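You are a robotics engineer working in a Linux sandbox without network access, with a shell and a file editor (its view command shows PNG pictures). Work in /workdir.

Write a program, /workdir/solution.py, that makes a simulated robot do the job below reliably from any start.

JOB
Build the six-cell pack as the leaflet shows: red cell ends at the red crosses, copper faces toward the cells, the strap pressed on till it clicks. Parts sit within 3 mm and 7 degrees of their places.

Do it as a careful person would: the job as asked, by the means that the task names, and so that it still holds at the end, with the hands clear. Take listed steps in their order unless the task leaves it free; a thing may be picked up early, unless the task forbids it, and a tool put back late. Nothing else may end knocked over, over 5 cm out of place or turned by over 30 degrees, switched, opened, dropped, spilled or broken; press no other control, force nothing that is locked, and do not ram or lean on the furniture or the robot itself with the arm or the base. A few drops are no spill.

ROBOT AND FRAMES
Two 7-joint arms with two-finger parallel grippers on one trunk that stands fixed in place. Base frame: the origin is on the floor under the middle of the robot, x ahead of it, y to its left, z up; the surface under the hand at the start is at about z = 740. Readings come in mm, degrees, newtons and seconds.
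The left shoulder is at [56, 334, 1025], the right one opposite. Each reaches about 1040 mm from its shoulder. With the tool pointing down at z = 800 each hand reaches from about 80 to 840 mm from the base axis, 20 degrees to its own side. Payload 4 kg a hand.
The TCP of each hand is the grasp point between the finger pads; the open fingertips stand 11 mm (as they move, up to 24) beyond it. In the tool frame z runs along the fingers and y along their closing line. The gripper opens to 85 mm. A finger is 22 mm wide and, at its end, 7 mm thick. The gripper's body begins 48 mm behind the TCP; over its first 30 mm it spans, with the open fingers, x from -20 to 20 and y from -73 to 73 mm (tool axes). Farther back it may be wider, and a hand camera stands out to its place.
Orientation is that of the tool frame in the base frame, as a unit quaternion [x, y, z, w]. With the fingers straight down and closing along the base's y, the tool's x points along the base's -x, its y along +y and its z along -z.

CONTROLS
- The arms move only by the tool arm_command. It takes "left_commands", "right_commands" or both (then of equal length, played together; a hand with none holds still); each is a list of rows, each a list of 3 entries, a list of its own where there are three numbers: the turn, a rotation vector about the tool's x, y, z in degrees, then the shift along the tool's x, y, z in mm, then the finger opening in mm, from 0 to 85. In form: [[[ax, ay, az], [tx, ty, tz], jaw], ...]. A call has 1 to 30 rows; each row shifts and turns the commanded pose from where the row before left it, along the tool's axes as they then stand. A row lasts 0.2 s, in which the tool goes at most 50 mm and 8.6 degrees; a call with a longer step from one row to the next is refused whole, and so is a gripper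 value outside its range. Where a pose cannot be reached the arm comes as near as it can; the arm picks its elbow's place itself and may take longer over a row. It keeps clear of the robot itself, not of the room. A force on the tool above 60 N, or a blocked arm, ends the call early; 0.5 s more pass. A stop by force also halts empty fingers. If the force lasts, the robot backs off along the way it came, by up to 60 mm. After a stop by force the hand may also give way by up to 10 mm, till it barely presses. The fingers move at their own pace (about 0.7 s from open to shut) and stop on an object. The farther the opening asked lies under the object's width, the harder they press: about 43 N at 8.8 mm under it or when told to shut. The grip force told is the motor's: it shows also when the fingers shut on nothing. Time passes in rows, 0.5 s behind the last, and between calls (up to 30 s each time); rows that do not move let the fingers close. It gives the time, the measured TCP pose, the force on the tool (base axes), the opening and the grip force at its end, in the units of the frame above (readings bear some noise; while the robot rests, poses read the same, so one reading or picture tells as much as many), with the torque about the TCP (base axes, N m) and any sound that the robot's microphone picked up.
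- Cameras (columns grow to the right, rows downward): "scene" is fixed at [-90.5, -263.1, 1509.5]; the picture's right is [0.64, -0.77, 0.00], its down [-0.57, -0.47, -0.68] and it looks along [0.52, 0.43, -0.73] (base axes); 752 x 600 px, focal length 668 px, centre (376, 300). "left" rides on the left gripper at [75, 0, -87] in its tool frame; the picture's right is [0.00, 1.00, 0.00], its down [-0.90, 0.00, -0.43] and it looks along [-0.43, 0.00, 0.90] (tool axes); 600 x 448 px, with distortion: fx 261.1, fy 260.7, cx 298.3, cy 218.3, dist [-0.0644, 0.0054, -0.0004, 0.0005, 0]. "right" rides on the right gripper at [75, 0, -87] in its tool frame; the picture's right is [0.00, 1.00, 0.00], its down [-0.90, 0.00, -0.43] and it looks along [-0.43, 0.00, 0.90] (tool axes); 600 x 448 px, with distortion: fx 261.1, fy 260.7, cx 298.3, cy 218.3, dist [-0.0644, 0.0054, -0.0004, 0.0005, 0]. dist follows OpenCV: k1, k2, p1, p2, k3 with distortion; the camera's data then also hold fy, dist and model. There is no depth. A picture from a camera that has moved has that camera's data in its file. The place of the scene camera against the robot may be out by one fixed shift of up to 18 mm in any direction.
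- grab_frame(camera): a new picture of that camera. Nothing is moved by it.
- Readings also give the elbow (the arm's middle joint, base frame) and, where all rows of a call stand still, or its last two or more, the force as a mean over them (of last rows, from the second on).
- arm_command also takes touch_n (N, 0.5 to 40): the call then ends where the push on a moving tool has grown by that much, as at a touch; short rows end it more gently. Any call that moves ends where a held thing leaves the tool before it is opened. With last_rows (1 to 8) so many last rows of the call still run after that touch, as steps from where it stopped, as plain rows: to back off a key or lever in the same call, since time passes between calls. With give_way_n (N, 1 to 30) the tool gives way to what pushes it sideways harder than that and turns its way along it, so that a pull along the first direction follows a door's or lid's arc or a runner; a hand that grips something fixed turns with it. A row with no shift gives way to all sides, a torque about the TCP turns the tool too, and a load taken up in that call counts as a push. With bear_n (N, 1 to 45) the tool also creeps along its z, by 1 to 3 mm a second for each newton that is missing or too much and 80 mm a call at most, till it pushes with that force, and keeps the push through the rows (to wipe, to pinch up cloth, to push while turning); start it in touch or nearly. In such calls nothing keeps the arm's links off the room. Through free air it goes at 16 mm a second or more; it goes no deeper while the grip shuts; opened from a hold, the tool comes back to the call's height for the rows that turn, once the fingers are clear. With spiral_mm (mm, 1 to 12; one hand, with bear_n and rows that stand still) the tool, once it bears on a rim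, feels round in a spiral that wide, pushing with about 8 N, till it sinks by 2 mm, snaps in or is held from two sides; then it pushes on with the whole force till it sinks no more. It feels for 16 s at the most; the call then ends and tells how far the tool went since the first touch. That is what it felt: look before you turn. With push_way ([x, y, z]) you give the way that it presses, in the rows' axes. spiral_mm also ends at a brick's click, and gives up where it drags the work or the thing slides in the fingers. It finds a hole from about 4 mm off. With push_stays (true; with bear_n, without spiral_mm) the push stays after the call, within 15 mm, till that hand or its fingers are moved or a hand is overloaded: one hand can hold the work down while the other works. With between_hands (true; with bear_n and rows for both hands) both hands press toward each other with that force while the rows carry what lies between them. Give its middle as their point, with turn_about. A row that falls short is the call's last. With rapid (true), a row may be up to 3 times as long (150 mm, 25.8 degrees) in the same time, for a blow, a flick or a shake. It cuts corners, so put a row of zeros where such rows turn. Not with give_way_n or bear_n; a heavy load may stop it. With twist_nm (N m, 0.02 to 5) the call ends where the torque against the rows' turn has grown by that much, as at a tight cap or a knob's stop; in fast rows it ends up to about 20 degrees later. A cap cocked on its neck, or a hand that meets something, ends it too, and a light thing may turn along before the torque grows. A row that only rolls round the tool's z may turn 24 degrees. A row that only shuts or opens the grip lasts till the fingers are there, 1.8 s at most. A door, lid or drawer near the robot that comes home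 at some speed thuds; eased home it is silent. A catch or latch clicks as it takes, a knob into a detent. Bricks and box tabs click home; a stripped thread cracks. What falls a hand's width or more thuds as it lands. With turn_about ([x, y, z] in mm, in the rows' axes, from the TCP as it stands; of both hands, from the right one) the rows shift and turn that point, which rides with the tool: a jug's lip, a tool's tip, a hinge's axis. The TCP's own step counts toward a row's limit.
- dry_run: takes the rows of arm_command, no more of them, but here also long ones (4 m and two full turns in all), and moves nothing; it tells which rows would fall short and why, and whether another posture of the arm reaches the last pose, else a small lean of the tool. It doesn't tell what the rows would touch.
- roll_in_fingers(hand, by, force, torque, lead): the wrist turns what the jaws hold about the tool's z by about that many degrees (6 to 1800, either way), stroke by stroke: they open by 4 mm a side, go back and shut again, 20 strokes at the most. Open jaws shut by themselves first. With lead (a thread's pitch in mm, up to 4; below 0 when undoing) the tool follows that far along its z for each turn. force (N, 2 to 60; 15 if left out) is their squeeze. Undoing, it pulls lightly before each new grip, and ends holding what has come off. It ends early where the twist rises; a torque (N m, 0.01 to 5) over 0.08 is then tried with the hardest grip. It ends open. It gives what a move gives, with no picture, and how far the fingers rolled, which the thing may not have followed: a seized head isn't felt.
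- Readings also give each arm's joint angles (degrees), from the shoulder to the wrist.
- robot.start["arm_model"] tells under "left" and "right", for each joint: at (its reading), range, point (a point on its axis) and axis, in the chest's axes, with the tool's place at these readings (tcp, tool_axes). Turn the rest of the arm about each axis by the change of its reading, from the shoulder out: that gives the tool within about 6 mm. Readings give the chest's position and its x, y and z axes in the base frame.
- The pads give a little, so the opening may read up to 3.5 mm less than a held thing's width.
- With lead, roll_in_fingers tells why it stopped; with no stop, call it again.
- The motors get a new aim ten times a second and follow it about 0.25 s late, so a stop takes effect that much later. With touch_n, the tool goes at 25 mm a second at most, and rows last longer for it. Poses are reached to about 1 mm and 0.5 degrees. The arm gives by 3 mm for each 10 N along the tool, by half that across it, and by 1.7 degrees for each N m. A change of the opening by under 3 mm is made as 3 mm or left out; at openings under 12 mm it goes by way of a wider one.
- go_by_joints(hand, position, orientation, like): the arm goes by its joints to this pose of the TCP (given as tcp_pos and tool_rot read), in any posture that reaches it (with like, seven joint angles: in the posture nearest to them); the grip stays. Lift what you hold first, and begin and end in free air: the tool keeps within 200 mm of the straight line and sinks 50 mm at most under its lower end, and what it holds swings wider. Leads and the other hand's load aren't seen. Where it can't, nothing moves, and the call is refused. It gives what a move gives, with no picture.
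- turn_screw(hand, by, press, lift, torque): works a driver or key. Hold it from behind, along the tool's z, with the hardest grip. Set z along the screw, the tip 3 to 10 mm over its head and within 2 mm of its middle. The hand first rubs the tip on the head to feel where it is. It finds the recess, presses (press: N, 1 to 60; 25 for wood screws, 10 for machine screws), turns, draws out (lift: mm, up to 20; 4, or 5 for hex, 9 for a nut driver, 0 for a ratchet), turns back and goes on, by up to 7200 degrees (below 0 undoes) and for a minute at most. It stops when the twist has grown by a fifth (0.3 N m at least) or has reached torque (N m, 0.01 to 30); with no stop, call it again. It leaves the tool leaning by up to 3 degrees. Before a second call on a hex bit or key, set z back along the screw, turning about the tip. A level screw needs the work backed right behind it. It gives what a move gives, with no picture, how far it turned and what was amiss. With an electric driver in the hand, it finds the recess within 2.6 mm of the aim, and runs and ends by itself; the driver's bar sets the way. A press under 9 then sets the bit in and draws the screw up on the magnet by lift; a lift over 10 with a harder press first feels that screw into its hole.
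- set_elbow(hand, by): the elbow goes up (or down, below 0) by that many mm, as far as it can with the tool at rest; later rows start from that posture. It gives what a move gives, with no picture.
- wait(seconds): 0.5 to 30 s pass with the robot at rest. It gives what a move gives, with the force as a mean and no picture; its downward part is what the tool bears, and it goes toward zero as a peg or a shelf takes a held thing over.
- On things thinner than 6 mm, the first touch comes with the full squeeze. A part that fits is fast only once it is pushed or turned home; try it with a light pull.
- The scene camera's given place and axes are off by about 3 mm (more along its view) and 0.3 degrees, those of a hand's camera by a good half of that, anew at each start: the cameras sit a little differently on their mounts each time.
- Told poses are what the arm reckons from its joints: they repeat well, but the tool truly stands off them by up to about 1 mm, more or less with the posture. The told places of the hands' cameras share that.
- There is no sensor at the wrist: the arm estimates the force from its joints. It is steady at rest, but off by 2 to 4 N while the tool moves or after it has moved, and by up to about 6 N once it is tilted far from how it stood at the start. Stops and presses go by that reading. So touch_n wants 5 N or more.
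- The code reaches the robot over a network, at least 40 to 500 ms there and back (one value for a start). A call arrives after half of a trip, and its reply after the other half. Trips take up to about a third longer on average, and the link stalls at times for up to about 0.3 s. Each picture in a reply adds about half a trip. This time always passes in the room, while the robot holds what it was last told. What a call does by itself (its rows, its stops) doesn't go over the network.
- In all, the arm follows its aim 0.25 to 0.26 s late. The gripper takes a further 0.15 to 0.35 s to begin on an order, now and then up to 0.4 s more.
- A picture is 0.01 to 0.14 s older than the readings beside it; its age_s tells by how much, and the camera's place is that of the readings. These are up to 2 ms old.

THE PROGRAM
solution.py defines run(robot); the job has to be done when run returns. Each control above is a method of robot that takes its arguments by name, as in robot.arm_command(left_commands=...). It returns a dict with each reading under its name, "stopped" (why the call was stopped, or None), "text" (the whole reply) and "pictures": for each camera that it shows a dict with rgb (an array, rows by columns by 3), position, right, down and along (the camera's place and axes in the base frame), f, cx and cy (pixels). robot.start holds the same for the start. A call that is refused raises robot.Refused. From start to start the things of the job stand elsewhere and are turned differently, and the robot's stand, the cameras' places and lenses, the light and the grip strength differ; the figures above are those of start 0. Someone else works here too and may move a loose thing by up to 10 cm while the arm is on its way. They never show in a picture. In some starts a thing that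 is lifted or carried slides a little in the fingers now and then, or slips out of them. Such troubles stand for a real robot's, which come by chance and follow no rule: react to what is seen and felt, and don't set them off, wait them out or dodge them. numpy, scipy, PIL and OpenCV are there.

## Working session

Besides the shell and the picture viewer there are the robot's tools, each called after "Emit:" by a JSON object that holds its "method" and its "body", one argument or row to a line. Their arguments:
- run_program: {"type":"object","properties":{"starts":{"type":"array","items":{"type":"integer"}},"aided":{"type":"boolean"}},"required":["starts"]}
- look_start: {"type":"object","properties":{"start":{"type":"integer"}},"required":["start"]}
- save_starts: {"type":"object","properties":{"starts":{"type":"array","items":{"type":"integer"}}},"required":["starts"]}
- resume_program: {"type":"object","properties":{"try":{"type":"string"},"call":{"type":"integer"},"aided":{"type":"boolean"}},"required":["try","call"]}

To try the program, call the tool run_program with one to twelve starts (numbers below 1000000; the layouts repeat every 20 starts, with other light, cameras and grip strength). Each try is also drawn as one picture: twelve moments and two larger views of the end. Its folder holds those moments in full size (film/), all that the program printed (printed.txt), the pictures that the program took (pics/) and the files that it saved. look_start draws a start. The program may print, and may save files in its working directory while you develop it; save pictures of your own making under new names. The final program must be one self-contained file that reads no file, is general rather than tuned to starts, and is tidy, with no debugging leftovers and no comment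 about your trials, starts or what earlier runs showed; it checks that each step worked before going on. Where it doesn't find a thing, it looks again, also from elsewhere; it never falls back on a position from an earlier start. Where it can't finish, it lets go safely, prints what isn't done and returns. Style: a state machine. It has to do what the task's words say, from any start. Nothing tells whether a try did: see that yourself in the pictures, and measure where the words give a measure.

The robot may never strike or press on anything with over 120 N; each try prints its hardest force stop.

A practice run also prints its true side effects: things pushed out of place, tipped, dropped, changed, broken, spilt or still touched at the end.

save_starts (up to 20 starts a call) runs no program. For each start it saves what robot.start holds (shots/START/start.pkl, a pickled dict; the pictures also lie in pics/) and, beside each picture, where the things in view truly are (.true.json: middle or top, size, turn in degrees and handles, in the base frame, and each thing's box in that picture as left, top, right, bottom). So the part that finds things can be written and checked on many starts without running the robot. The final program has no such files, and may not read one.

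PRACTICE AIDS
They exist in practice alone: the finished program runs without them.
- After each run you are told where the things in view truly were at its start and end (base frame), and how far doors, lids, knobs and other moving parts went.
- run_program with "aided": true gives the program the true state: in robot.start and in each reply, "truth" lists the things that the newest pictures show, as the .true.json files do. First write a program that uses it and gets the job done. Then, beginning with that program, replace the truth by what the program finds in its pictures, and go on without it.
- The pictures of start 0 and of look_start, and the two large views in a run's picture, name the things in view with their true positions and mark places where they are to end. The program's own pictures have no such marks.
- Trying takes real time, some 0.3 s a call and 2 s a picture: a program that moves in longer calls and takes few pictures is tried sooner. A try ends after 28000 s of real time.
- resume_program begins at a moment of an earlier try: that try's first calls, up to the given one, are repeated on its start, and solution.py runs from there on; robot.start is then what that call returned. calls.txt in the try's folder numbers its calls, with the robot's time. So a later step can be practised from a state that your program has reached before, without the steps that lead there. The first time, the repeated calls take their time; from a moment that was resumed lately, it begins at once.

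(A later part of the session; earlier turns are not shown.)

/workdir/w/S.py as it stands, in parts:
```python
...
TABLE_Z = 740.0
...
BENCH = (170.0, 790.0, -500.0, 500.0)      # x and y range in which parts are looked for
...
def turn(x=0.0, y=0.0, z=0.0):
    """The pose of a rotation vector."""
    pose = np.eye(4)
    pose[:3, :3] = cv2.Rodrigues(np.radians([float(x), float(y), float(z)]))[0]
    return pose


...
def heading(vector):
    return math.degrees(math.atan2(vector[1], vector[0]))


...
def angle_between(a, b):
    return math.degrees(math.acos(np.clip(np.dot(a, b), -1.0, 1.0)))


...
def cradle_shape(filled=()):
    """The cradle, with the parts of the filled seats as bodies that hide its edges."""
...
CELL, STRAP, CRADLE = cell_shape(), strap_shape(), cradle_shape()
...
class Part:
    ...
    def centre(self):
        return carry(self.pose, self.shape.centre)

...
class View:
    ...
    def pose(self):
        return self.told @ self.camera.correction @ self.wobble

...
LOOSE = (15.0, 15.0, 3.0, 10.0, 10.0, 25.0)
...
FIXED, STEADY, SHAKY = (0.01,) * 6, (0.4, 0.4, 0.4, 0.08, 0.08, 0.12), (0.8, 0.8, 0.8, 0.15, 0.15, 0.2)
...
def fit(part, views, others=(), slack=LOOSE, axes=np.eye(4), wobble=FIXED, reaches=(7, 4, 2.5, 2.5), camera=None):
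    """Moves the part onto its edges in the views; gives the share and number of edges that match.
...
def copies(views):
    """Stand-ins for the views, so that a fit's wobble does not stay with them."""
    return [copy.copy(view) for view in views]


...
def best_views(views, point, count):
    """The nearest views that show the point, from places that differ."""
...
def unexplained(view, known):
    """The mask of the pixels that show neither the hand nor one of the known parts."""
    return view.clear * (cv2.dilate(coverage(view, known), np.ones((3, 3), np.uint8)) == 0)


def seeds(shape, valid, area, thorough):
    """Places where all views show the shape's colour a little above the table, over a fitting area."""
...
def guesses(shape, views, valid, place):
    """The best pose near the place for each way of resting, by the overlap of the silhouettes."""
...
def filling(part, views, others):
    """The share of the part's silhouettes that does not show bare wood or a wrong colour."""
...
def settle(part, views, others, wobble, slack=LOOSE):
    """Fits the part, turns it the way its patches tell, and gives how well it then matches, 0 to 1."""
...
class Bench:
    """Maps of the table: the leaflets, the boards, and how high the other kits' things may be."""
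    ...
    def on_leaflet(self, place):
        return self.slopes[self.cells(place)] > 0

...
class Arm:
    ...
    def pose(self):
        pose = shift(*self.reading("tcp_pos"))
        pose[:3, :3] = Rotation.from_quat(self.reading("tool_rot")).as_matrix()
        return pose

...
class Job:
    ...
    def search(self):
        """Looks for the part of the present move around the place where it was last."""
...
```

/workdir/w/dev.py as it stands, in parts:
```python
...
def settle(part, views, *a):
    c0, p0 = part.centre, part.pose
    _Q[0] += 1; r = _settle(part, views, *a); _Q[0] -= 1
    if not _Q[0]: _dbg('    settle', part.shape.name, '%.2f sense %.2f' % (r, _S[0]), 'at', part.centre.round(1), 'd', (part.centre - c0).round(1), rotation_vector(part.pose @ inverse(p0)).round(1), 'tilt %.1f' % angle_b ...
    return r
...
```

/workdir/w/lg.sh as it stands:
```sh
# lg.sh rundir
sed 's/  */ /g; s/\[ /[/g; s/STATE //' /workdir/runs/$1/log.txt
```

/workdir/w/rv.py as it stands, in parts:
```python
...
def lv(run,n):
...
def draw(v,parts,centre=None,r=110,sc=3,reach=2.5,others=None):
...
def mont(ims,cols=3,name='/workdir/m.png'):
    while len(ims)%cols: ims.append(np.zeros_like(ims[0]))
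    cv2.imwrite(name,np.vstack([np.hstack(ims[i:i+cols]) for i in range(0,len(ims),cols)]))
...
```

```bash
cd /workdir; for s in 902 903; do echo "== $s"; L=$(grep -n "DROPPED cell" runs/038_start$s/log.txt | tail -1 | cut -d: -f1); bash w/lg.sh 038_start$s | sed -n "$L,+210p" | grep -v "route room\|truth cradle [-0-9 ]*y-*[0-9]* t0;$\|fit cradle . 0.[01]\|find link\|find red\|find black\|find strap\| loose " | awk '/ view /{n=$3; if(!p){first=n}; p=1; last=n; next} {if(p){print "   views " first "-" last}; p=0; print}' | cut -c1-170 | head -62; done
```

```text
== 902
[486.5] DROPPED cell [5. 18. 0.] 16
[487.6] recover
[492.7] search
   views 59-61
[504.3] fit cradle 3 0.68 697 at [511.1 -9.4 759. ] d [0.1 -0.3 -0.2] [0. -0. -0.1]
[504.3] fit cradle 3 0.56 681 at [511.2 -9.4 758.9] d [0.2 -9.3 -0.3] [-0. -0. -0.1]
[504.3] fit cradle 3 0.64 698 at [511.1 -9.4 759. ] d [-0.1 8.7 -0.2] [0. -0. -0.1]
[504.3] fit cradle 3 0.32 443 at [511.1 6.1 759. ] d [0.3 -2.8 -0.2] [0. -0. 0.1]
[504.3] fit cradle 3 0.25 457 at [511.2 -24.1 759.5] d [-0.1 3. 0.3] [0. -0. -0.2]
[504.3] fit cradle 3 0.30 417 at [510.9 14.4 758.9] d [0.2 -3.5 -0.3] [0. -0. 0.1]
[504.3] fit cradle 3 0.22 430 at [511.4 -30.8 759. ] d [-0. 5.3 -0.1] [-0. -0. -0.2]
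[504.3] sits 5 False 0.26 29 fill 9.00 sense 9.00 off [-0.5 0.8 -0.1 -0. 0.6 3.7]
[504.3] settle red terminal 0.91 sense 0.63 at [573.5 -38. 760.2] d [-0.7 0.5 -0.3] [0. 0.9 1.9] tilt 0.8
[504.3] find cell [('0.43', [505, -68, 773])]
[504.3] survey
   views 62-75
[556.5] find_cradle
[556.5] find cradle []
[556.5] survey
   views 76-89
[606.4] find_cradle
[606.4] find cradle []
[606.4] survey
   views 90-103
[655.3] find_cradle
[655.3] find cradle [('0.65', [511, -10, 757])]
[655.3] locate
[655.3] find cell []
[655.3] find cell [('0.80', [508, -69, 770]), ('0.35', [512, -412, 751]), ('0.31', [529, -455, 751]), ('0.30', [500, -458, 749])]
[655.3] choose
[655.3] move cell [507.76 -69.35 770.41] tilt 41 left grip 0 cost 27 seat 5
[655.3] examine
   views 104-104
[677.7] truth cradle 512 -9 759 y-89 t0; n cell 509 -69 768 y-129 t87;
   views 105-105
[680.2] truth cradle 512 -9 759 y-89 t0; n cell 509 -69 768 y-129 t87;
[680.2] settle cell 0.74 sense 1.56 at [508.7 -70.4 767. ] d [0.9 -1.1 -3.4] [-2.3 2.4 -2.9] tilt 37.3
[680.2] grasp
[683.7] stopped: touch [] w 49.2 F [-0.1, 1.0, 2.7]
[688.5] feel off [0.1 -0.4 8.9] Fz 3 w 49.6
[693.2] TROUBLE grasp the fingers missed the cell
[693.2] recover
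[697.8] search
   views 106-108
[708.0] fit cradle 3 0.67 547 at [519.6 -5.9 758.8] d [8.2 4.1 -0.2] [-0. 0. 2.8]
[708.0] fit cradle 3 0.62 536 at [519.6 -6. 758.8] d [8.3 -4.9 -0.2] [-0. 0. 2.8]
[708.0] fit cradle 3 0.20 314 at [520.1 -18.6 759.3] d [8.5 0.4 0.3] [0. 0. 2.8]
[708.0] fit cradle 3 0.28 331 at [518.2 9.3 759.7] d [7. 1.4 0.7] [-0. 0. 2.7]
[708.0] fit cradle 3 0.23 327 at [518.3 9.4 759.6] d [7.1 -7.6 0.6] [-0. 0. 2.7]
[708.0] sits 5 False 0.23 24 fill 9.00 sense 9.00 off [-0.8 -1. -0.3 -0. 0. -0.5]
[708.0] settle red terminal 0.87 sense 0.57 at [574.6 -39. 760.6] d [0.2 -0.5 0.1] [-0.2 1.5 1.6] tilt 1.7
[708.0] find cell [('0.77', [512, -68, 766])]
[708.0] choose
[708.0] move red terminal [574.59 -39.04 760.62] tilt 2 left grip 30 cost 18 STOP [306.13 -242.5 740. ] up 1.0
[708.0] examine
   views 109-109
[717.1] truth cradle 519 -5 759 y-87 t0; rminal 575 -38 759 y31 t0;
   views 110-110
[720.0] truth cradle 519 -5 759 y-87 t0; rminal 575 -38 759 y31 t0;
[720.0] settle red terminal 0.94 sense 0.39 at [574.3 -39.3 759.6] d [-0.2 -0.3 -1. ] [-0.1 -1.1 -1.9] tilt 0.7
[720.0] grasp
[726.0] feel off [-0.5 -0.3 0.1] Fz 2 w 24.0
== 903
[400.0] DROPPED cell [-13. -4. 0.] 7
[401.1] recover
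[406.1] search
   views 54-56
[431.1] fit cradle 3 0.71 783 at [512.6 -109.7 758.8] d [0.4 0.2 -0.1] [-0.1 -0. 0. ]
[431.1] fit cradle 3 0.57 767 at [512.6 -109.6 759. ] d [0.3 -8.7 0.1] [-0.1 -0. 0.1]
[431.1] fit cradle 3 0.69 791 at [512.6 -109.7 758.8] d [0.4 9.2 -0.1] [-0.1 -0. 0. ]
[431.1] fit cradle 3 0.30 573 at [512.4 -94.8 759.7] d [0.2 -2.9 0.7] [-0. -0. 0.1]
[431.1] fit cradle 3 0.30 567 at [512.6 -126.2 759.2] d [0.3 1.7 0.3] [-0. -0. 0.]
[431.1] fit cradle 3 0.28 498 at [512.5 -84.1 759.3] d [0.3 -1.2 0.3] [-0. -0. 0.1]
[431.1] fit cradle 3 0.27 540 at [512.6 -132.3 759.2] d [0.4 4.6 0.4] [-0. -0. 0.]
[431.1] sits 5 False 0.20 16 fill 9.00 sense 9.00 off [-0.8 -0.5 -0.2 0. 0. -0.7]
[431.1] settle link 0.95 sense 0.85 at [601.5 -203.4 758.8] d [0. -0.1 0.2] [0.2 0.6 -0.4] tilt 0.5
[431.1] find cell [('0.49', [503, -177, 755])]
[431.1] survey
   views 57-70
[480.8] find_cradle
[480.8] find cradle [('0.69', [513, -110, 757])]
[480.8] locate
[480.8] find cell [('0.31', [552, 245, 770])]
[480.8] find cell [('0.66', [501, -176, 762]), ('0.43', [514, -513, 749]), ('0.30', [552, 246, 770])]
[480.8] choose
[480.8] move cell [501.46 -175.97 761.61] tilt 3 right grip 0 cost 8 seat 5
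[480.8] examine
   views 71-71
[506.8] truth cradle 512 -110 759 y-90 t0; n cell 502 -176 759 y-91 t22;
   views 72-72
[509.4] truth cradle 512 -110 759 y-90 t0; n cell 502 -176 759 y-91 t22;
[509.4] settle cell 0.57 sense 1.30 at [500.9 -175.7 760.2] d [-0.5 0.3 -1.4] [0.2 5.6 -2.4] tilt 8.5
[509.4] search
   views 73-75
[537.3] fit cradle 3 0.69 772 at [512.7 -109.6 758.8] d [-0. 0.2 -0.2] [-0. -0. 0.1]
[537.3] fit cradle 3 0.59 769 at [512.6 -109.6 759. ] d [-0.1 -8.8 -0. ] [-0. -0. 0.1]
[537.3] fit cradle 3 0.64 765 at [512.7 -109.7 758.9] d [-0.1 9.1 -0.2] [-0. -0. 0.1]
[537.3] fit cradle 3 0.28 536 at [512.5 -95.4 759.1] d [-0.2 -3.6 0.2] [0. -0. 0.]
[537.3] fit cradle 3 0.27 531 at [512.5 -125.8 759.3] d [-0.2 2. 0.3] [0. -0. 0.]
[537.3] fit cradle 3 0.27 496 at [512.6 -84.3 759.2] d [-0.1 -1.5 0.2] [-0. -0. 0.1]
[537.3] fit cradle 3 0.25 518 at [512.7 -130.3 758.8] d [0. 6.5 -0.2] [0. -0. 0.1]
[537.3] sits 5 False 0.29 20 fill 9.00 sense 9.00 off [-0.3 -0.3 -0.1 0. -0. -0.4]
[537.3] settle link 0.96 sense 0.86 at [601.7 -203.5 758.7] d [0.2 0. 0.3] [-0.8 1.1 -0.9] tilt 1.0
[537.3] find cell [('0.51', [503, -177, 755])]
[537.3] survey
   views 76-89
[586.6] find_cradle
[586.6] find cradle [('0.68', [512, -110, 759])]
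[586.6] locate
[586.6] find cell []
[586.6] find cell [('0.67', [502, -176, 759]), ('0.39', [514, -513, 749])]
[586.6] choose
[586.6] inspect
   views 90-93
[623.7] fit cradle 4 0.68 1083 at [512.2 -109.6 759.2] d [0. 0.6 0.2] [-0. -0.1 -0.1]
[623.7] fit cradle 4 0.36 813 at [511.9 -101.2 760.4] d [-0.2 -0.1 1.4] [-0. -0. -0.1]
[623.7] fit cradle 4 0.29 775 at [511.8 -125. 760.7] d [-0.3 -5.9 1.7] [0. -0. -0.1]
[623.7] fit cradle 4 0.29 775 at [511.9 -94.1 760.5] d [-0.2 -2. 1.5] [-0. -0. -0.1]
[623.7] fit cradle 4 0.31 777 at [511.9 -125.4 760.6] d [-0.3 2.8 1.6] [0. -0. -0.1]
[623.7] fit cradle 4 0.26 709 at [511.9 -83.8 760.4] d [-0.2 -0.7 1.4] [-0. -0. -0.1]
[623.7] fit cradle 4 0.27 704 at [511.9 -137. 760.5] d [-0.3 0.1 1.5] [-0. -0. -0.1]
[623.7] sits 5 False 0.34 55 fill 9.00 sense 9.00 off [-0.5 -0.4 0.2 -0. 0.1 0. ]
[623.7] sits 0 True 0.75 113 fill 0.98 sense 1.77 off [0.4 0.3 -0.1 -0. 0. -0.2]
[623.7] sits 1 True 0.55 47 fill 0.96 sense 1.93 off [-0.1 -0. 0.4 0. -0.1 -0.6]
[623.7] sits 2 True 0.40 48 fill 0.97 sense 1.98 off [0.8 -0.2 0.1 0. -0.3 0. ]
```

```bash
cd /workdir/w; cat > t31.py <<'E'
from rv import *
import sys
ims=[]
for a in sys.argv[1:]:
    run,ns=a.split(':')
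    for n in ns.split(','):
        v=lv(run,int(n)); c=(v.part.centre if v.part is not None else v.pack.centre)
        ims.append(draw(v,[],c,63,3))
mont(ims,4)
E
python t31.py 038_start902:104,105 038_start903:71,72 038_start902:59,61 038_start903:54,56; cd ..;  L=$(grep -n "DROPPED strap" runs/038_start909/log.txt | tail -1 | cut -d: -f1); bash w/lg.sh 038_start909 | sed -n "$L,+75p" | grep -v "route room\|truth cradle [-0-9 ]*y-*[0-9]* t0;$\|fit cradle . 0.[0123]\|find link\|find red\|find black\| loose " | cut -c1-170 | head -50;  L=$(grep -n "DROPPED cell" runs/038_start909/log.txt | tail -1 | cut -d: -f1); bash w/lg.sh 038_start909 | sed -n "$L,+16p" | cut -c1-150
```

```text
[978.0] DROPPED strap [-8. -27. 0.] -18
[979.1] recover
[984.0] search
[986.7] view 110 right [495. -123. 910.] yaw -0 q -1 38 130
[989.9] view 111 right [494. 48. 910.] yaw -0 q 22 48 119
[992.8] view 112 right [435. -38. 910.] yaw 0 q 11 37 118
[992.8] fit cradle 3 0.78 422 at [512.7 -10.6 759.2] d [0.4 0. 0. ] [0. 0. -0.]
[992.8] find strap [('0.71', [509, -52, 778])]
[992.8] choose
[992.8] move strap [509.36 -51.67 777.73] tilt 0 right grip 0 cost 0 seat 13
[992.8] examine
[996.6] view 113 right [472. -114. 881.] yaw -15 q 3 37 114
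[996.6] truth cradle 513 -11 759 y-90 t0; strap 509 -41 782 y-103 t10;
[999.3] view 114 right [524. -56. 856.] yaw -15 q 11 47 113
[999.3] truth cradle 513 -11 759 y-90 t0; strap 509 -41 782 y-103 t10;
[999.3] settle strap 0.85 sense 0.00 at [512.5 -39.8 777.5] d [3.1 11.8 -0.3] [0.1 -0. 0.1] tilt 0.1
[999.3] grasp
[1004.5] feel off [1.1 1.4 4.5] Fz 7 w 68.0
[1004.5] TROUBLE grasp the fingers came down on something
[1004.5] recover
[1009.0] search
[1011.6] view 115 right [503. -125. 909.] yaw 0 q -1 39 131
[1014.8] view 116 right [502. 45. 910.] yaw 0 q 22 49 120
[1017.5] view 117 right [442. -40. 910.] yaw 0 q 11 38 119
[1017.5] fit cradle 3 0.80 541 at [512.6 -10.7 759.2] d [-0.1 -0.1 0. ] [0. -0. 0.]
[1017.5] find strap [('0.74', [520, -43, 759])]
[1017.5] choose
[1017.5] move strap [520.14 -43.42 759.44] tilt 0 right grip 0 cost 0 seat 13
[1017.5] examine
[1021.4] view 118 right [482. -106. 863.] yaw -15 q 5 40 112
[1021.4] truth cradle 513 -11 759 y-90 t0; strap 509 -41 783 y-103 t6;
[1024.1] view 119 right [534. -47. 838.] yaw -15 q 12 50 112
[1024.1] truth cradle 513 -11 759 y-90 t0; strap 509 -41 783 y-103 t6;
[1024.1] settle strap 0.53 sense 0.00 at [520. -45.3 759.9] d [-0.2 -1.9 0.5] [-0. 0. -0.5] tilt 0.0
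[1024.1] search
[1026.9] view 120 right [510. -128. 910.] yaw 0 q -2 40 132
[1029.9] view 121 right [510. 42. 910.] yaw 0 q 21 50 121
[1032.6] view 122 right [450. -43. 910.] yaw 0 q 10 38 120
[1032.6] fit cradle 3 0.78 591 at [512.5 -10.5 759.1] d [-0.1 0.3 -0.1] [0. -0. 0.1]
[1032.6] find strap [('0.73', [509, -52, 778])]
[1032.6] choose
[1032.6] move strap [508.8 -51.69 777.81] tilt 0 right grip 1 cost 0 seat 13
[1032.6] examine
[1040.9] view 123 right [510. -125. 881.] yaw -194 q 29 34 -34
[1040.9] truth cradle 513 -11 759 y-90 t0; strap 509 -41 783 y-103 t6;
[1043.5] view 124 right [495. -48. 857.] yaw -194 q 37 39 -43
[1043.5] truth cradle 513 -11 759 y-90 t0; strap 509 -41 783 y-103 t6;
[1043.5] settle strap 0.74 sense 0.00 at [505.8 -42.5 777.8] d [-3. 9.2 -0. ] [0. -0. 4.2] tilt 0.1
[1043.5] grasp
[1048.4] feel off [0.7 0.9 3.9] Fz 6 w 68.0
[218.9] DROPPED cell [5. -1. 0.] 1
[220.0] recover
[225.1] search
[231.3] view 33 right [507. -55. 910.] yaw -0 q 21 37 139
[231.3] truth cradle 511 -10 759 y-90 t0;
[234.4] view 34 right [507. 115. 911.] yaw -0 q 38 52 128
[234.4] truth cradle 511 -10 759 y-90 t0;
[237.1] view 35 right [447. 30. 910.] yaw -0 q 33 38 128
[237.1] truth cradle 511 -10 759 y-90 t0;
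[237.1] fit cradle 3 0.80 934 at [512.2 -9.8 758.6] d [0.2 -0.1 -0.5] [0. 0. 0.1]
[237.1] sits 1 True 0.75 71 fill 0.95 sense 1.04 off [-0.6 0.2 0.2 0. -0.1 1.4]
[237.1] choose
[237.1] move cell [382.58 105.13 759.78] tilt 0 right grip 0 cost 3 seat 2
[237.1] examine
[242.8] view 36 right [452. 128. 862.] yaw -88 q 52 49 46
[242.8] truth n cell 383 105 759 y-88 t10;
[245.5] view 37 right [383. 90. 837.] yaw -88 q 56 42 44
```

View /workdir/m.png

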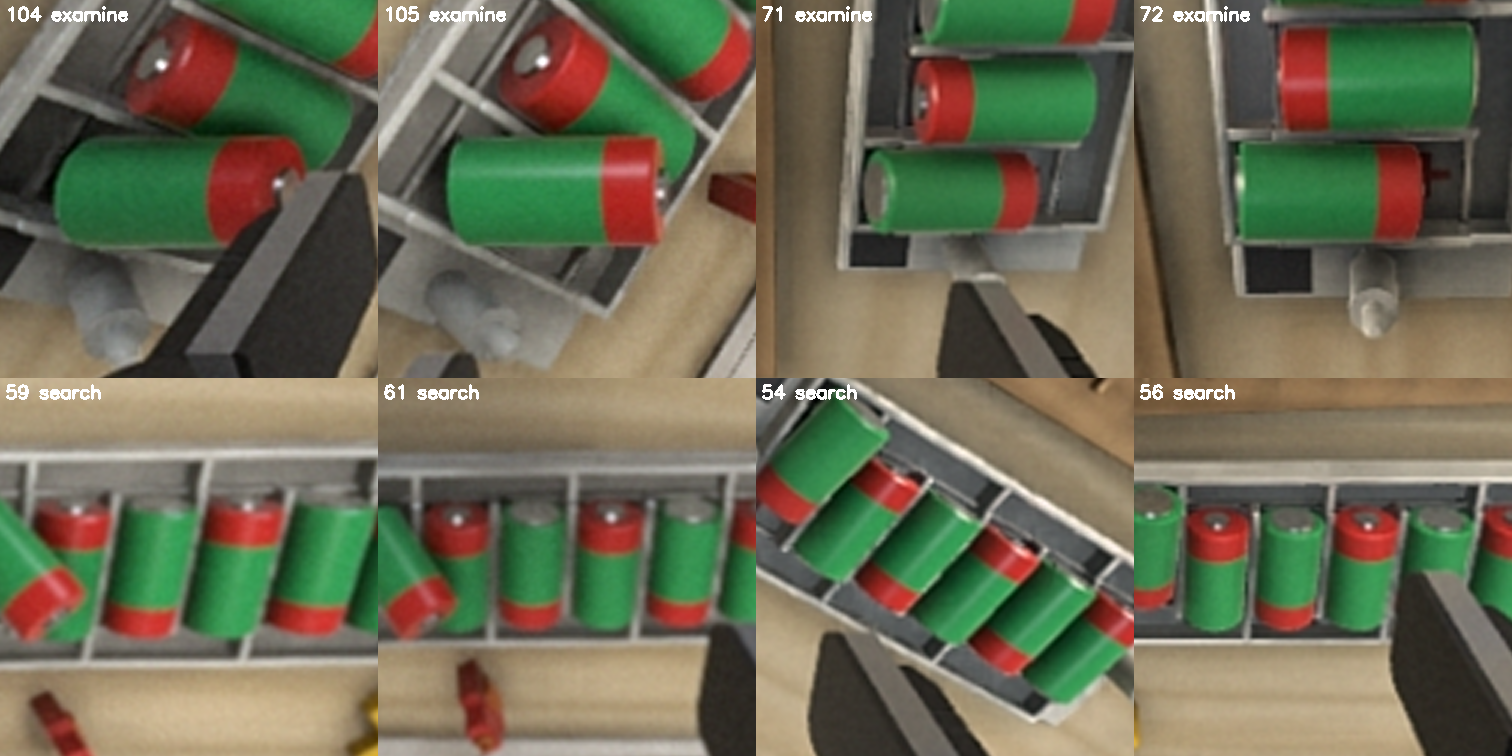

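```bash
cd /workdir; tot=0; for d in runs/0[12]* runs/03[0-6]*; do [ -f $d/printed.txt ] || continue; grep -q "injected" $d/printed.txt && continue; n=$(grep -c "left the fingers" $d/printed.txt); k=$(grep -c " seated" $d/printed.txt); [ $k -gt 5 ] && tot=$((tot+1)); [ $n -gt 0 ] && echo "$(basename $d) $n: $(grep 'left the fingers' $d/printed.txt | sed 's/.*\] //' | cut -d: -f1 | tr '\n' ' ') | $(grep -A12 'TROUBLE.*left the fingers' $d/log.txt 2>/dev/null | grep -m2 -o 'find .*' | cut -c1-60 | tr '\n' ' ')"; done; echo total $tot; L=$(grep -n "DROPPED link" runs/038_start903/log.txt | tail -1 | cut -d: -f1); bash w/lg.sh 038_start903 | head -$L | grep "sits 5\|settle cell\|find cell" | tail -9 | cut -c1-150
```

```text
014_start29 2: aim set_down  | find link [('0.88', [474, 132, 747])] find link [('0.85', [356, -6, 756])] 
017_start42 1: aim  | find cell [('0.61', [506, -23, 756])] 
017_start43 2: grasp aim  | find link [('0.90', [362, -217, 747])] 
022_start60 1: set_down  | find link [] 
022_start66 2: aim aim  | find link [('0.93', [445, -112, 759])] find red terminal [('0.98', [643, -121, 760])] 
022_start68 2: grasp aim  | find black terminal [('0.40', [425, -115, 749])] 
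022_start74 1: aim  | find link [('0.99', [459, 220, 758])] 
023_start108 1: set_down  | 
023_start111 1: grasp  | 
023_start118 2: aim aim  | 
024_start120 2: aim set_down  | find link [('0.87', [518, 148, 753])] 
024_start129 1: grasp  | find link [('0.96', [673, 256, 759])] 
024_start132 1: grasp  | 
026_start133 1: set_down  | find link [('0.92', [476, -327, 747]), ('0.31', [427, -464,  
026_start145 5: aim grasp follow_cradle set_down aim  | find link [('0.89', [641, 30, 765]), ('0.70', [588, 111, 767 find black terminal [('0.90', [454, 194, 745])] 
027_start163 1: grasp  | 
027_start164 1: grasp  | 
027_start169 1: aim  | 
027_start170 1: aim  | 
034_start900 1: aim  | find black terminal [('0.80', [520, -300, 759]), ('0.37', [4 
034_start901 3: aim aim aim  | find red terminal [('0.99', [516, -148, 760])] 
034_start954 2: aim aim  | 
036_start163 1: set_down  | find link [('0.89', [295, -324, 746])] 
total 64
[676.0] find cell [('0.42', [514, -513, 749]), ('0.32', [551, 248, 771])]
[676.0] find cell [('0.69', [502, -177, 758]), ('0.42', [514, -513, 749]), ('0.32', [551, 248, 771])]
[707.9] settle cell 0.33 sense 1.31 at [501.4 -176.7 758.3] d [-0.8 -0.1 0.6] [0.3 7.3 -5.8] tilt 8.7
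[730.0] sits 5 False 0.17 17 fill 9.00 sense 9.00 off [-0.3 -0.2 0.1 -0. 0.1 -0.7]
[730.0] find cell [('0.55', [502, -177, 757])]
[778.8] find cell [('0.31', [552, 245, 770])]
[778.8] find cell [('0.58', [502, -177, 758]), ('0.44', [514, -513, 749]), ('0.31', [552, 245, 770])]
[814.8] sits 5 True 0.38 61 fill 0.86 sense 0.09 off [-0.1 -0.2 0.5 -0. 0.1 0.5]
[814.8] sits 5 True 0.38 61 fill 0.86 sense 0.09 off [-0.1 -0.2 0.5 -0. 0.1 0.5]
```

```bash
cd /workdir; cat runs/03[4-8]*/log.txt | python -c "
import sys,re,numpy as np
st='';R={}
for l in sys.stdin:
    if 'STATE' in l: st=l.split('STATE')[1].split()[0]
    m=re.search(r'sits (\d+) (\w+) ([\d.]+) (\d+) fill ([\d.]+) sense ([-\d.]+)',l)
    if m and int(m[1])<6 and m[2]=='True': R.setdefault(st,[]).append([float(m[k]) for k in (3,4,5,6)])
for k,v in R.items():
    v=np.array(v); print(k,len(v)); print(np.percentile(v,[0,1,5,25,50],axis=0).round(2))
"
```

```text
verify 111
[[ 0.5   8.    1.    0.71]
 [ 0.51  9.1   1.    0.73]
 [ 0.58 11.    1.    0.75]
 [ 0.72 13.5   1.    0.79]
 [ 0.81 26.    1.    0.8 ]]
inspect 124
[[ 0.36 29.    0.86  0.09]
 [ 0.37 31.    0.87  0.44]
 [ 0.42 32.    0.96  1.74]
 [ 0.5  34.    0.96  1.79]
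 [ 0.66 38.    0.97  1.85]]
search 2
[[ 0.73 71.    0.95  1.04]
 [ 0.73 71.03  0.95  1.04]
 [ 0.73 71.15  0.95  1.04]
 [ 0.74 71.75  0.95  1.06]
 [ 0.74 72.5   0.95  1.07]]
```

```bash
cd /workdir/w; cat > t32.py <<'E'
from rv import *
import S
ims=[]
for run,ns in (('038_start903',(71,72)),('038_start902',(104,105)),('037_start911',(55,56))):
    vs=[lv(run,n) for n in ns]; v=vs[-1]; pack=Part(CRADLE,v.d['pack'])
    others=[pack]+[Part(s.shape,pack.pose@s.pose) for s in v.filled]
    res=[]
    for pitch in (0,12,-12,30,-30):
        p=Part(CELL,v.part.pose@turn(y=pitch))
        m=settle(p,vs,others,STEADY)
        sh,c=fit(replace(p),copies(vs),others,LOOSE,wobble=STEADY,reaches=(2.5,))
        print(run,pitch,'%.2f share %.2f n %d fill %.2f'%(m,sh,c,filling(p,vs,others)),p.centre.round(1),'tilt %.1f'%angle_between(p.pose[:3,2],[0,0,1]),'yaw %.1f'%heading(p.pose[:3,0]))
        res.append((m,p))
    p=max(res,key=lambda t:t[0])[1]
    ims+=[draw(w,[p],p.centre,63,3,others=others) for w in vs]
mont(ims,4)
E
python t32.py
```

```text
038_start903 0 0.57 share 0.64 n 56 fill 0.97 [ 500.9 -175.7  760.2] tilt 8.5 yaw -3.7
038_start903 12 0.59 share 0.62 n 54 fill 0.97 [ 501.  -175.8  760. ] tilt 8.1 yaw -3.6
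038_start903 -12 0.60 share 0.63 n 54 fill 0.97 [ 501.2 -176.1  759.2] tilt 7.3 yaw -3.2
038_start903 30 0.65 share 0.66 n 59 fill 0.97 [ 501.  -175.7  760.4] tilt 13.8 yaw -6.8
038_start903 -30 0.52 share 0.58 n 45 fill 0.97 [ 501.8 -176.7  758.1] tilt 2.2 yaw -0.2
038_start902 0 0.74 share 0.78 n 54 fill 0.99 [508.7 -70.4 767. ] tilt 37.3 yaw 41.3
038_start902 12 0.69 share 0.78 n 53 fill 0.99 [508.2 -70.3 767.7] tilt 37.8 yaw 41.8
038_start902 -12 0.71 share 0.73 n 51 fill 0.99 [507.6 -70.2 768.7] tilt 44.5 yaw 46.2
038_start902 30 0.64 share 0.65 n 45 fill 0.99 [508.1 -71.1 765.5] tilt 19.0 yaw 33.2
038_start902 -30 0.73 share 0.75 n 54 fill 1.00 [505.  -70.9 769.7] tilt 55.2 yaw -124.0
037_start911 0 0.77 share 0.81 n 80 fill 0.96 [491.8 -22.8 761.7] tilt 15.9 yaw 9.1
037_start911 12 0.77 share 0.81 n 80 fill 0.96 [491.9 -22.9 761.5] tilt 17.8 yaw 7.9
037_start911 -12 0.76 share 0.78 n 76 fill 0.96 [492.6 -23.4 759.6] tilt 5.6 yaw 13.5
037_start911 30 0.68 share 0.74 n 71 fill 0.98 [492.6 -22.4 762.1] tilt 29.2 yaw 2.4
037_start911 -30 0.75 share 0.79 n 70 fill 0.96 [492.7 -23.2 759.8] tilt 1.1 yaw 15.4
```

View /workdir/m.png

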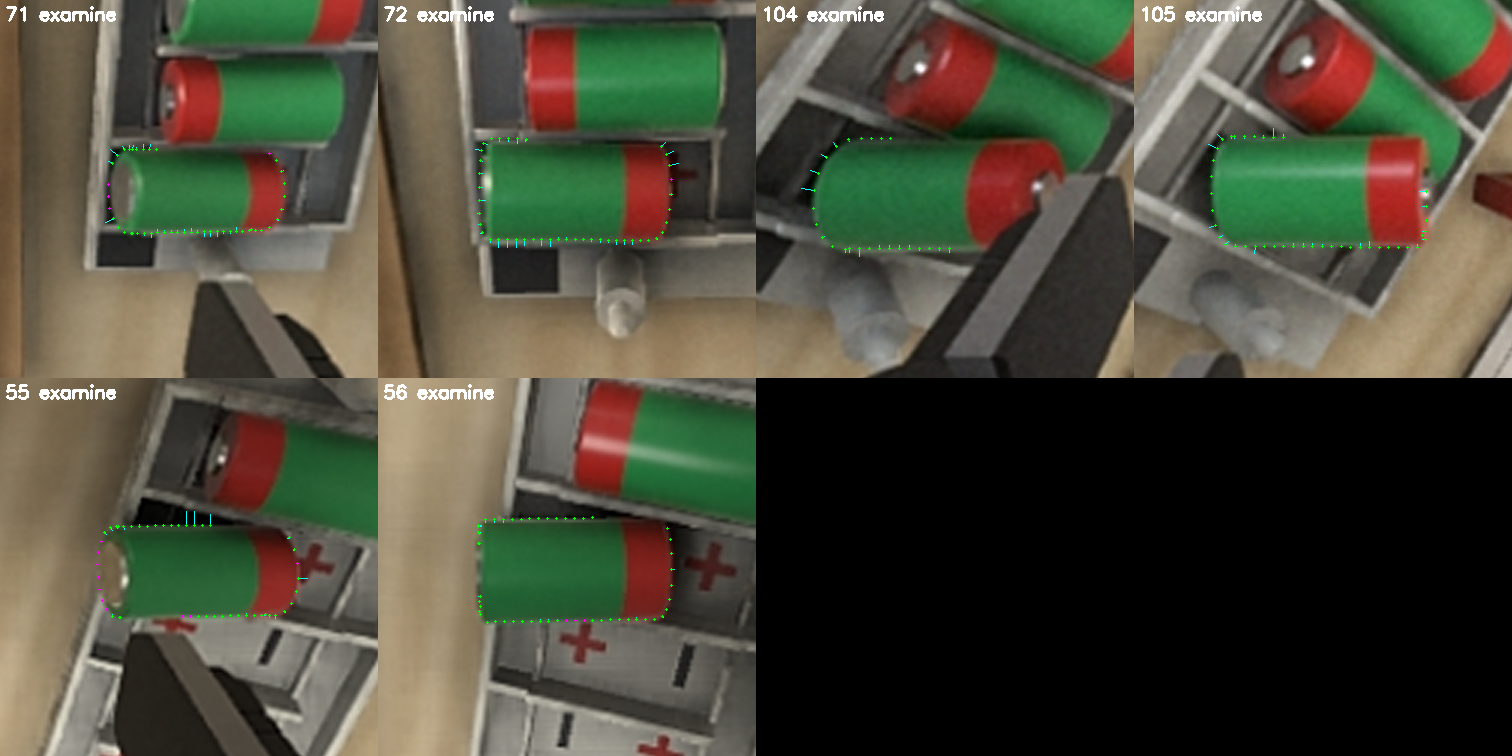

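```bash
cd /workdir/w; cat > t33.py <<'E'
from rv import *
import S
run='038_start902'
for a,b in ((62,75),(76,89),(90,103)):
    vs=[lv(run,n) for n in range(a,b+1)]; v=vs[-1]
    bench=Bench(vs); shape=cradle_shape(v.filled)
    valid={w:unexplained(w,[]) for w in vs}
    for th in (False,True):
        sd=seeds(shape,valid,BENCH,th); near=[s for s in sd if np.linalg.norm(s-(511,-10))<130]
        print(a,th,len(sd),near,[bench.on_leaflet(s) for s in near])
        for place in near:
            nv=best_views(vs,np.r_[place,TABLE_Z+12],5)
            for p in guesses(shape,nv[:3],[valid[w] for w in nv[:3]],place):
                c=p.centre.round(); y=heading(p.pose[:3,0]); f=filling(p,nv,[]); m=settle(p,nv,[],SHAKY)
                print('   guess',c,'%.0f fill %.2f match %.2f'%(y,f,m),p.centre.round(),'%.0f'%heading(p.pose[:3,0]))
E
python t33.py; grep -h "find cradle" ../runs/03[4-8]*/log.txt | sed "s/.*find cradle//" | cut -c1-9 | sort | uniq -c | tr '\n' ' '
```

```text
62 False 13 [array([508.,   2.])] [np.False_]
   guess [512. -10. 759.] 0 fill 0.99 match 0.64 [511. -10. 757.] 1
62 True 15 [] []
76 False 12 [array([508.,   2.])] [np.False_]
   guess [512. -10. 759.] 0 fill 1.00 match 0.66 [512. -10. 758.] 1
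76 True 13 [] []
90 False 13 [array([508.,   2.])] [np.False_]
   guess [512. -10. 759.] 0 fill 1.00 match 0.65 [511. -10. 757.] 1
90 True 15 [array([508.,   2.])] [np.False_]
   guess [512. -10. 759.] 0 fill 1.00 match 0.65 [511. -10. 757.] 1
      1  [('0.52'       2  [('0.59'       2  [('0.63'       3  [('0.65'       1  [('0.67'       2  [('0.68'       2  [('0.69'       1  [('0.70'       1  [('0.71'       2  [('0.72'       5  [('0.74'       2  [('0.75'       1  [('0.77'       1  [('0.78'       1  [('0.79'       1  [('0.80'       3  [('0.81'       5  [('0.82'       2  [('0.83'       3  [('0.84'       1  [('0.85'       2  [('0.87'       1  [('0.89'       1  [('0.90'       4  [] 
```

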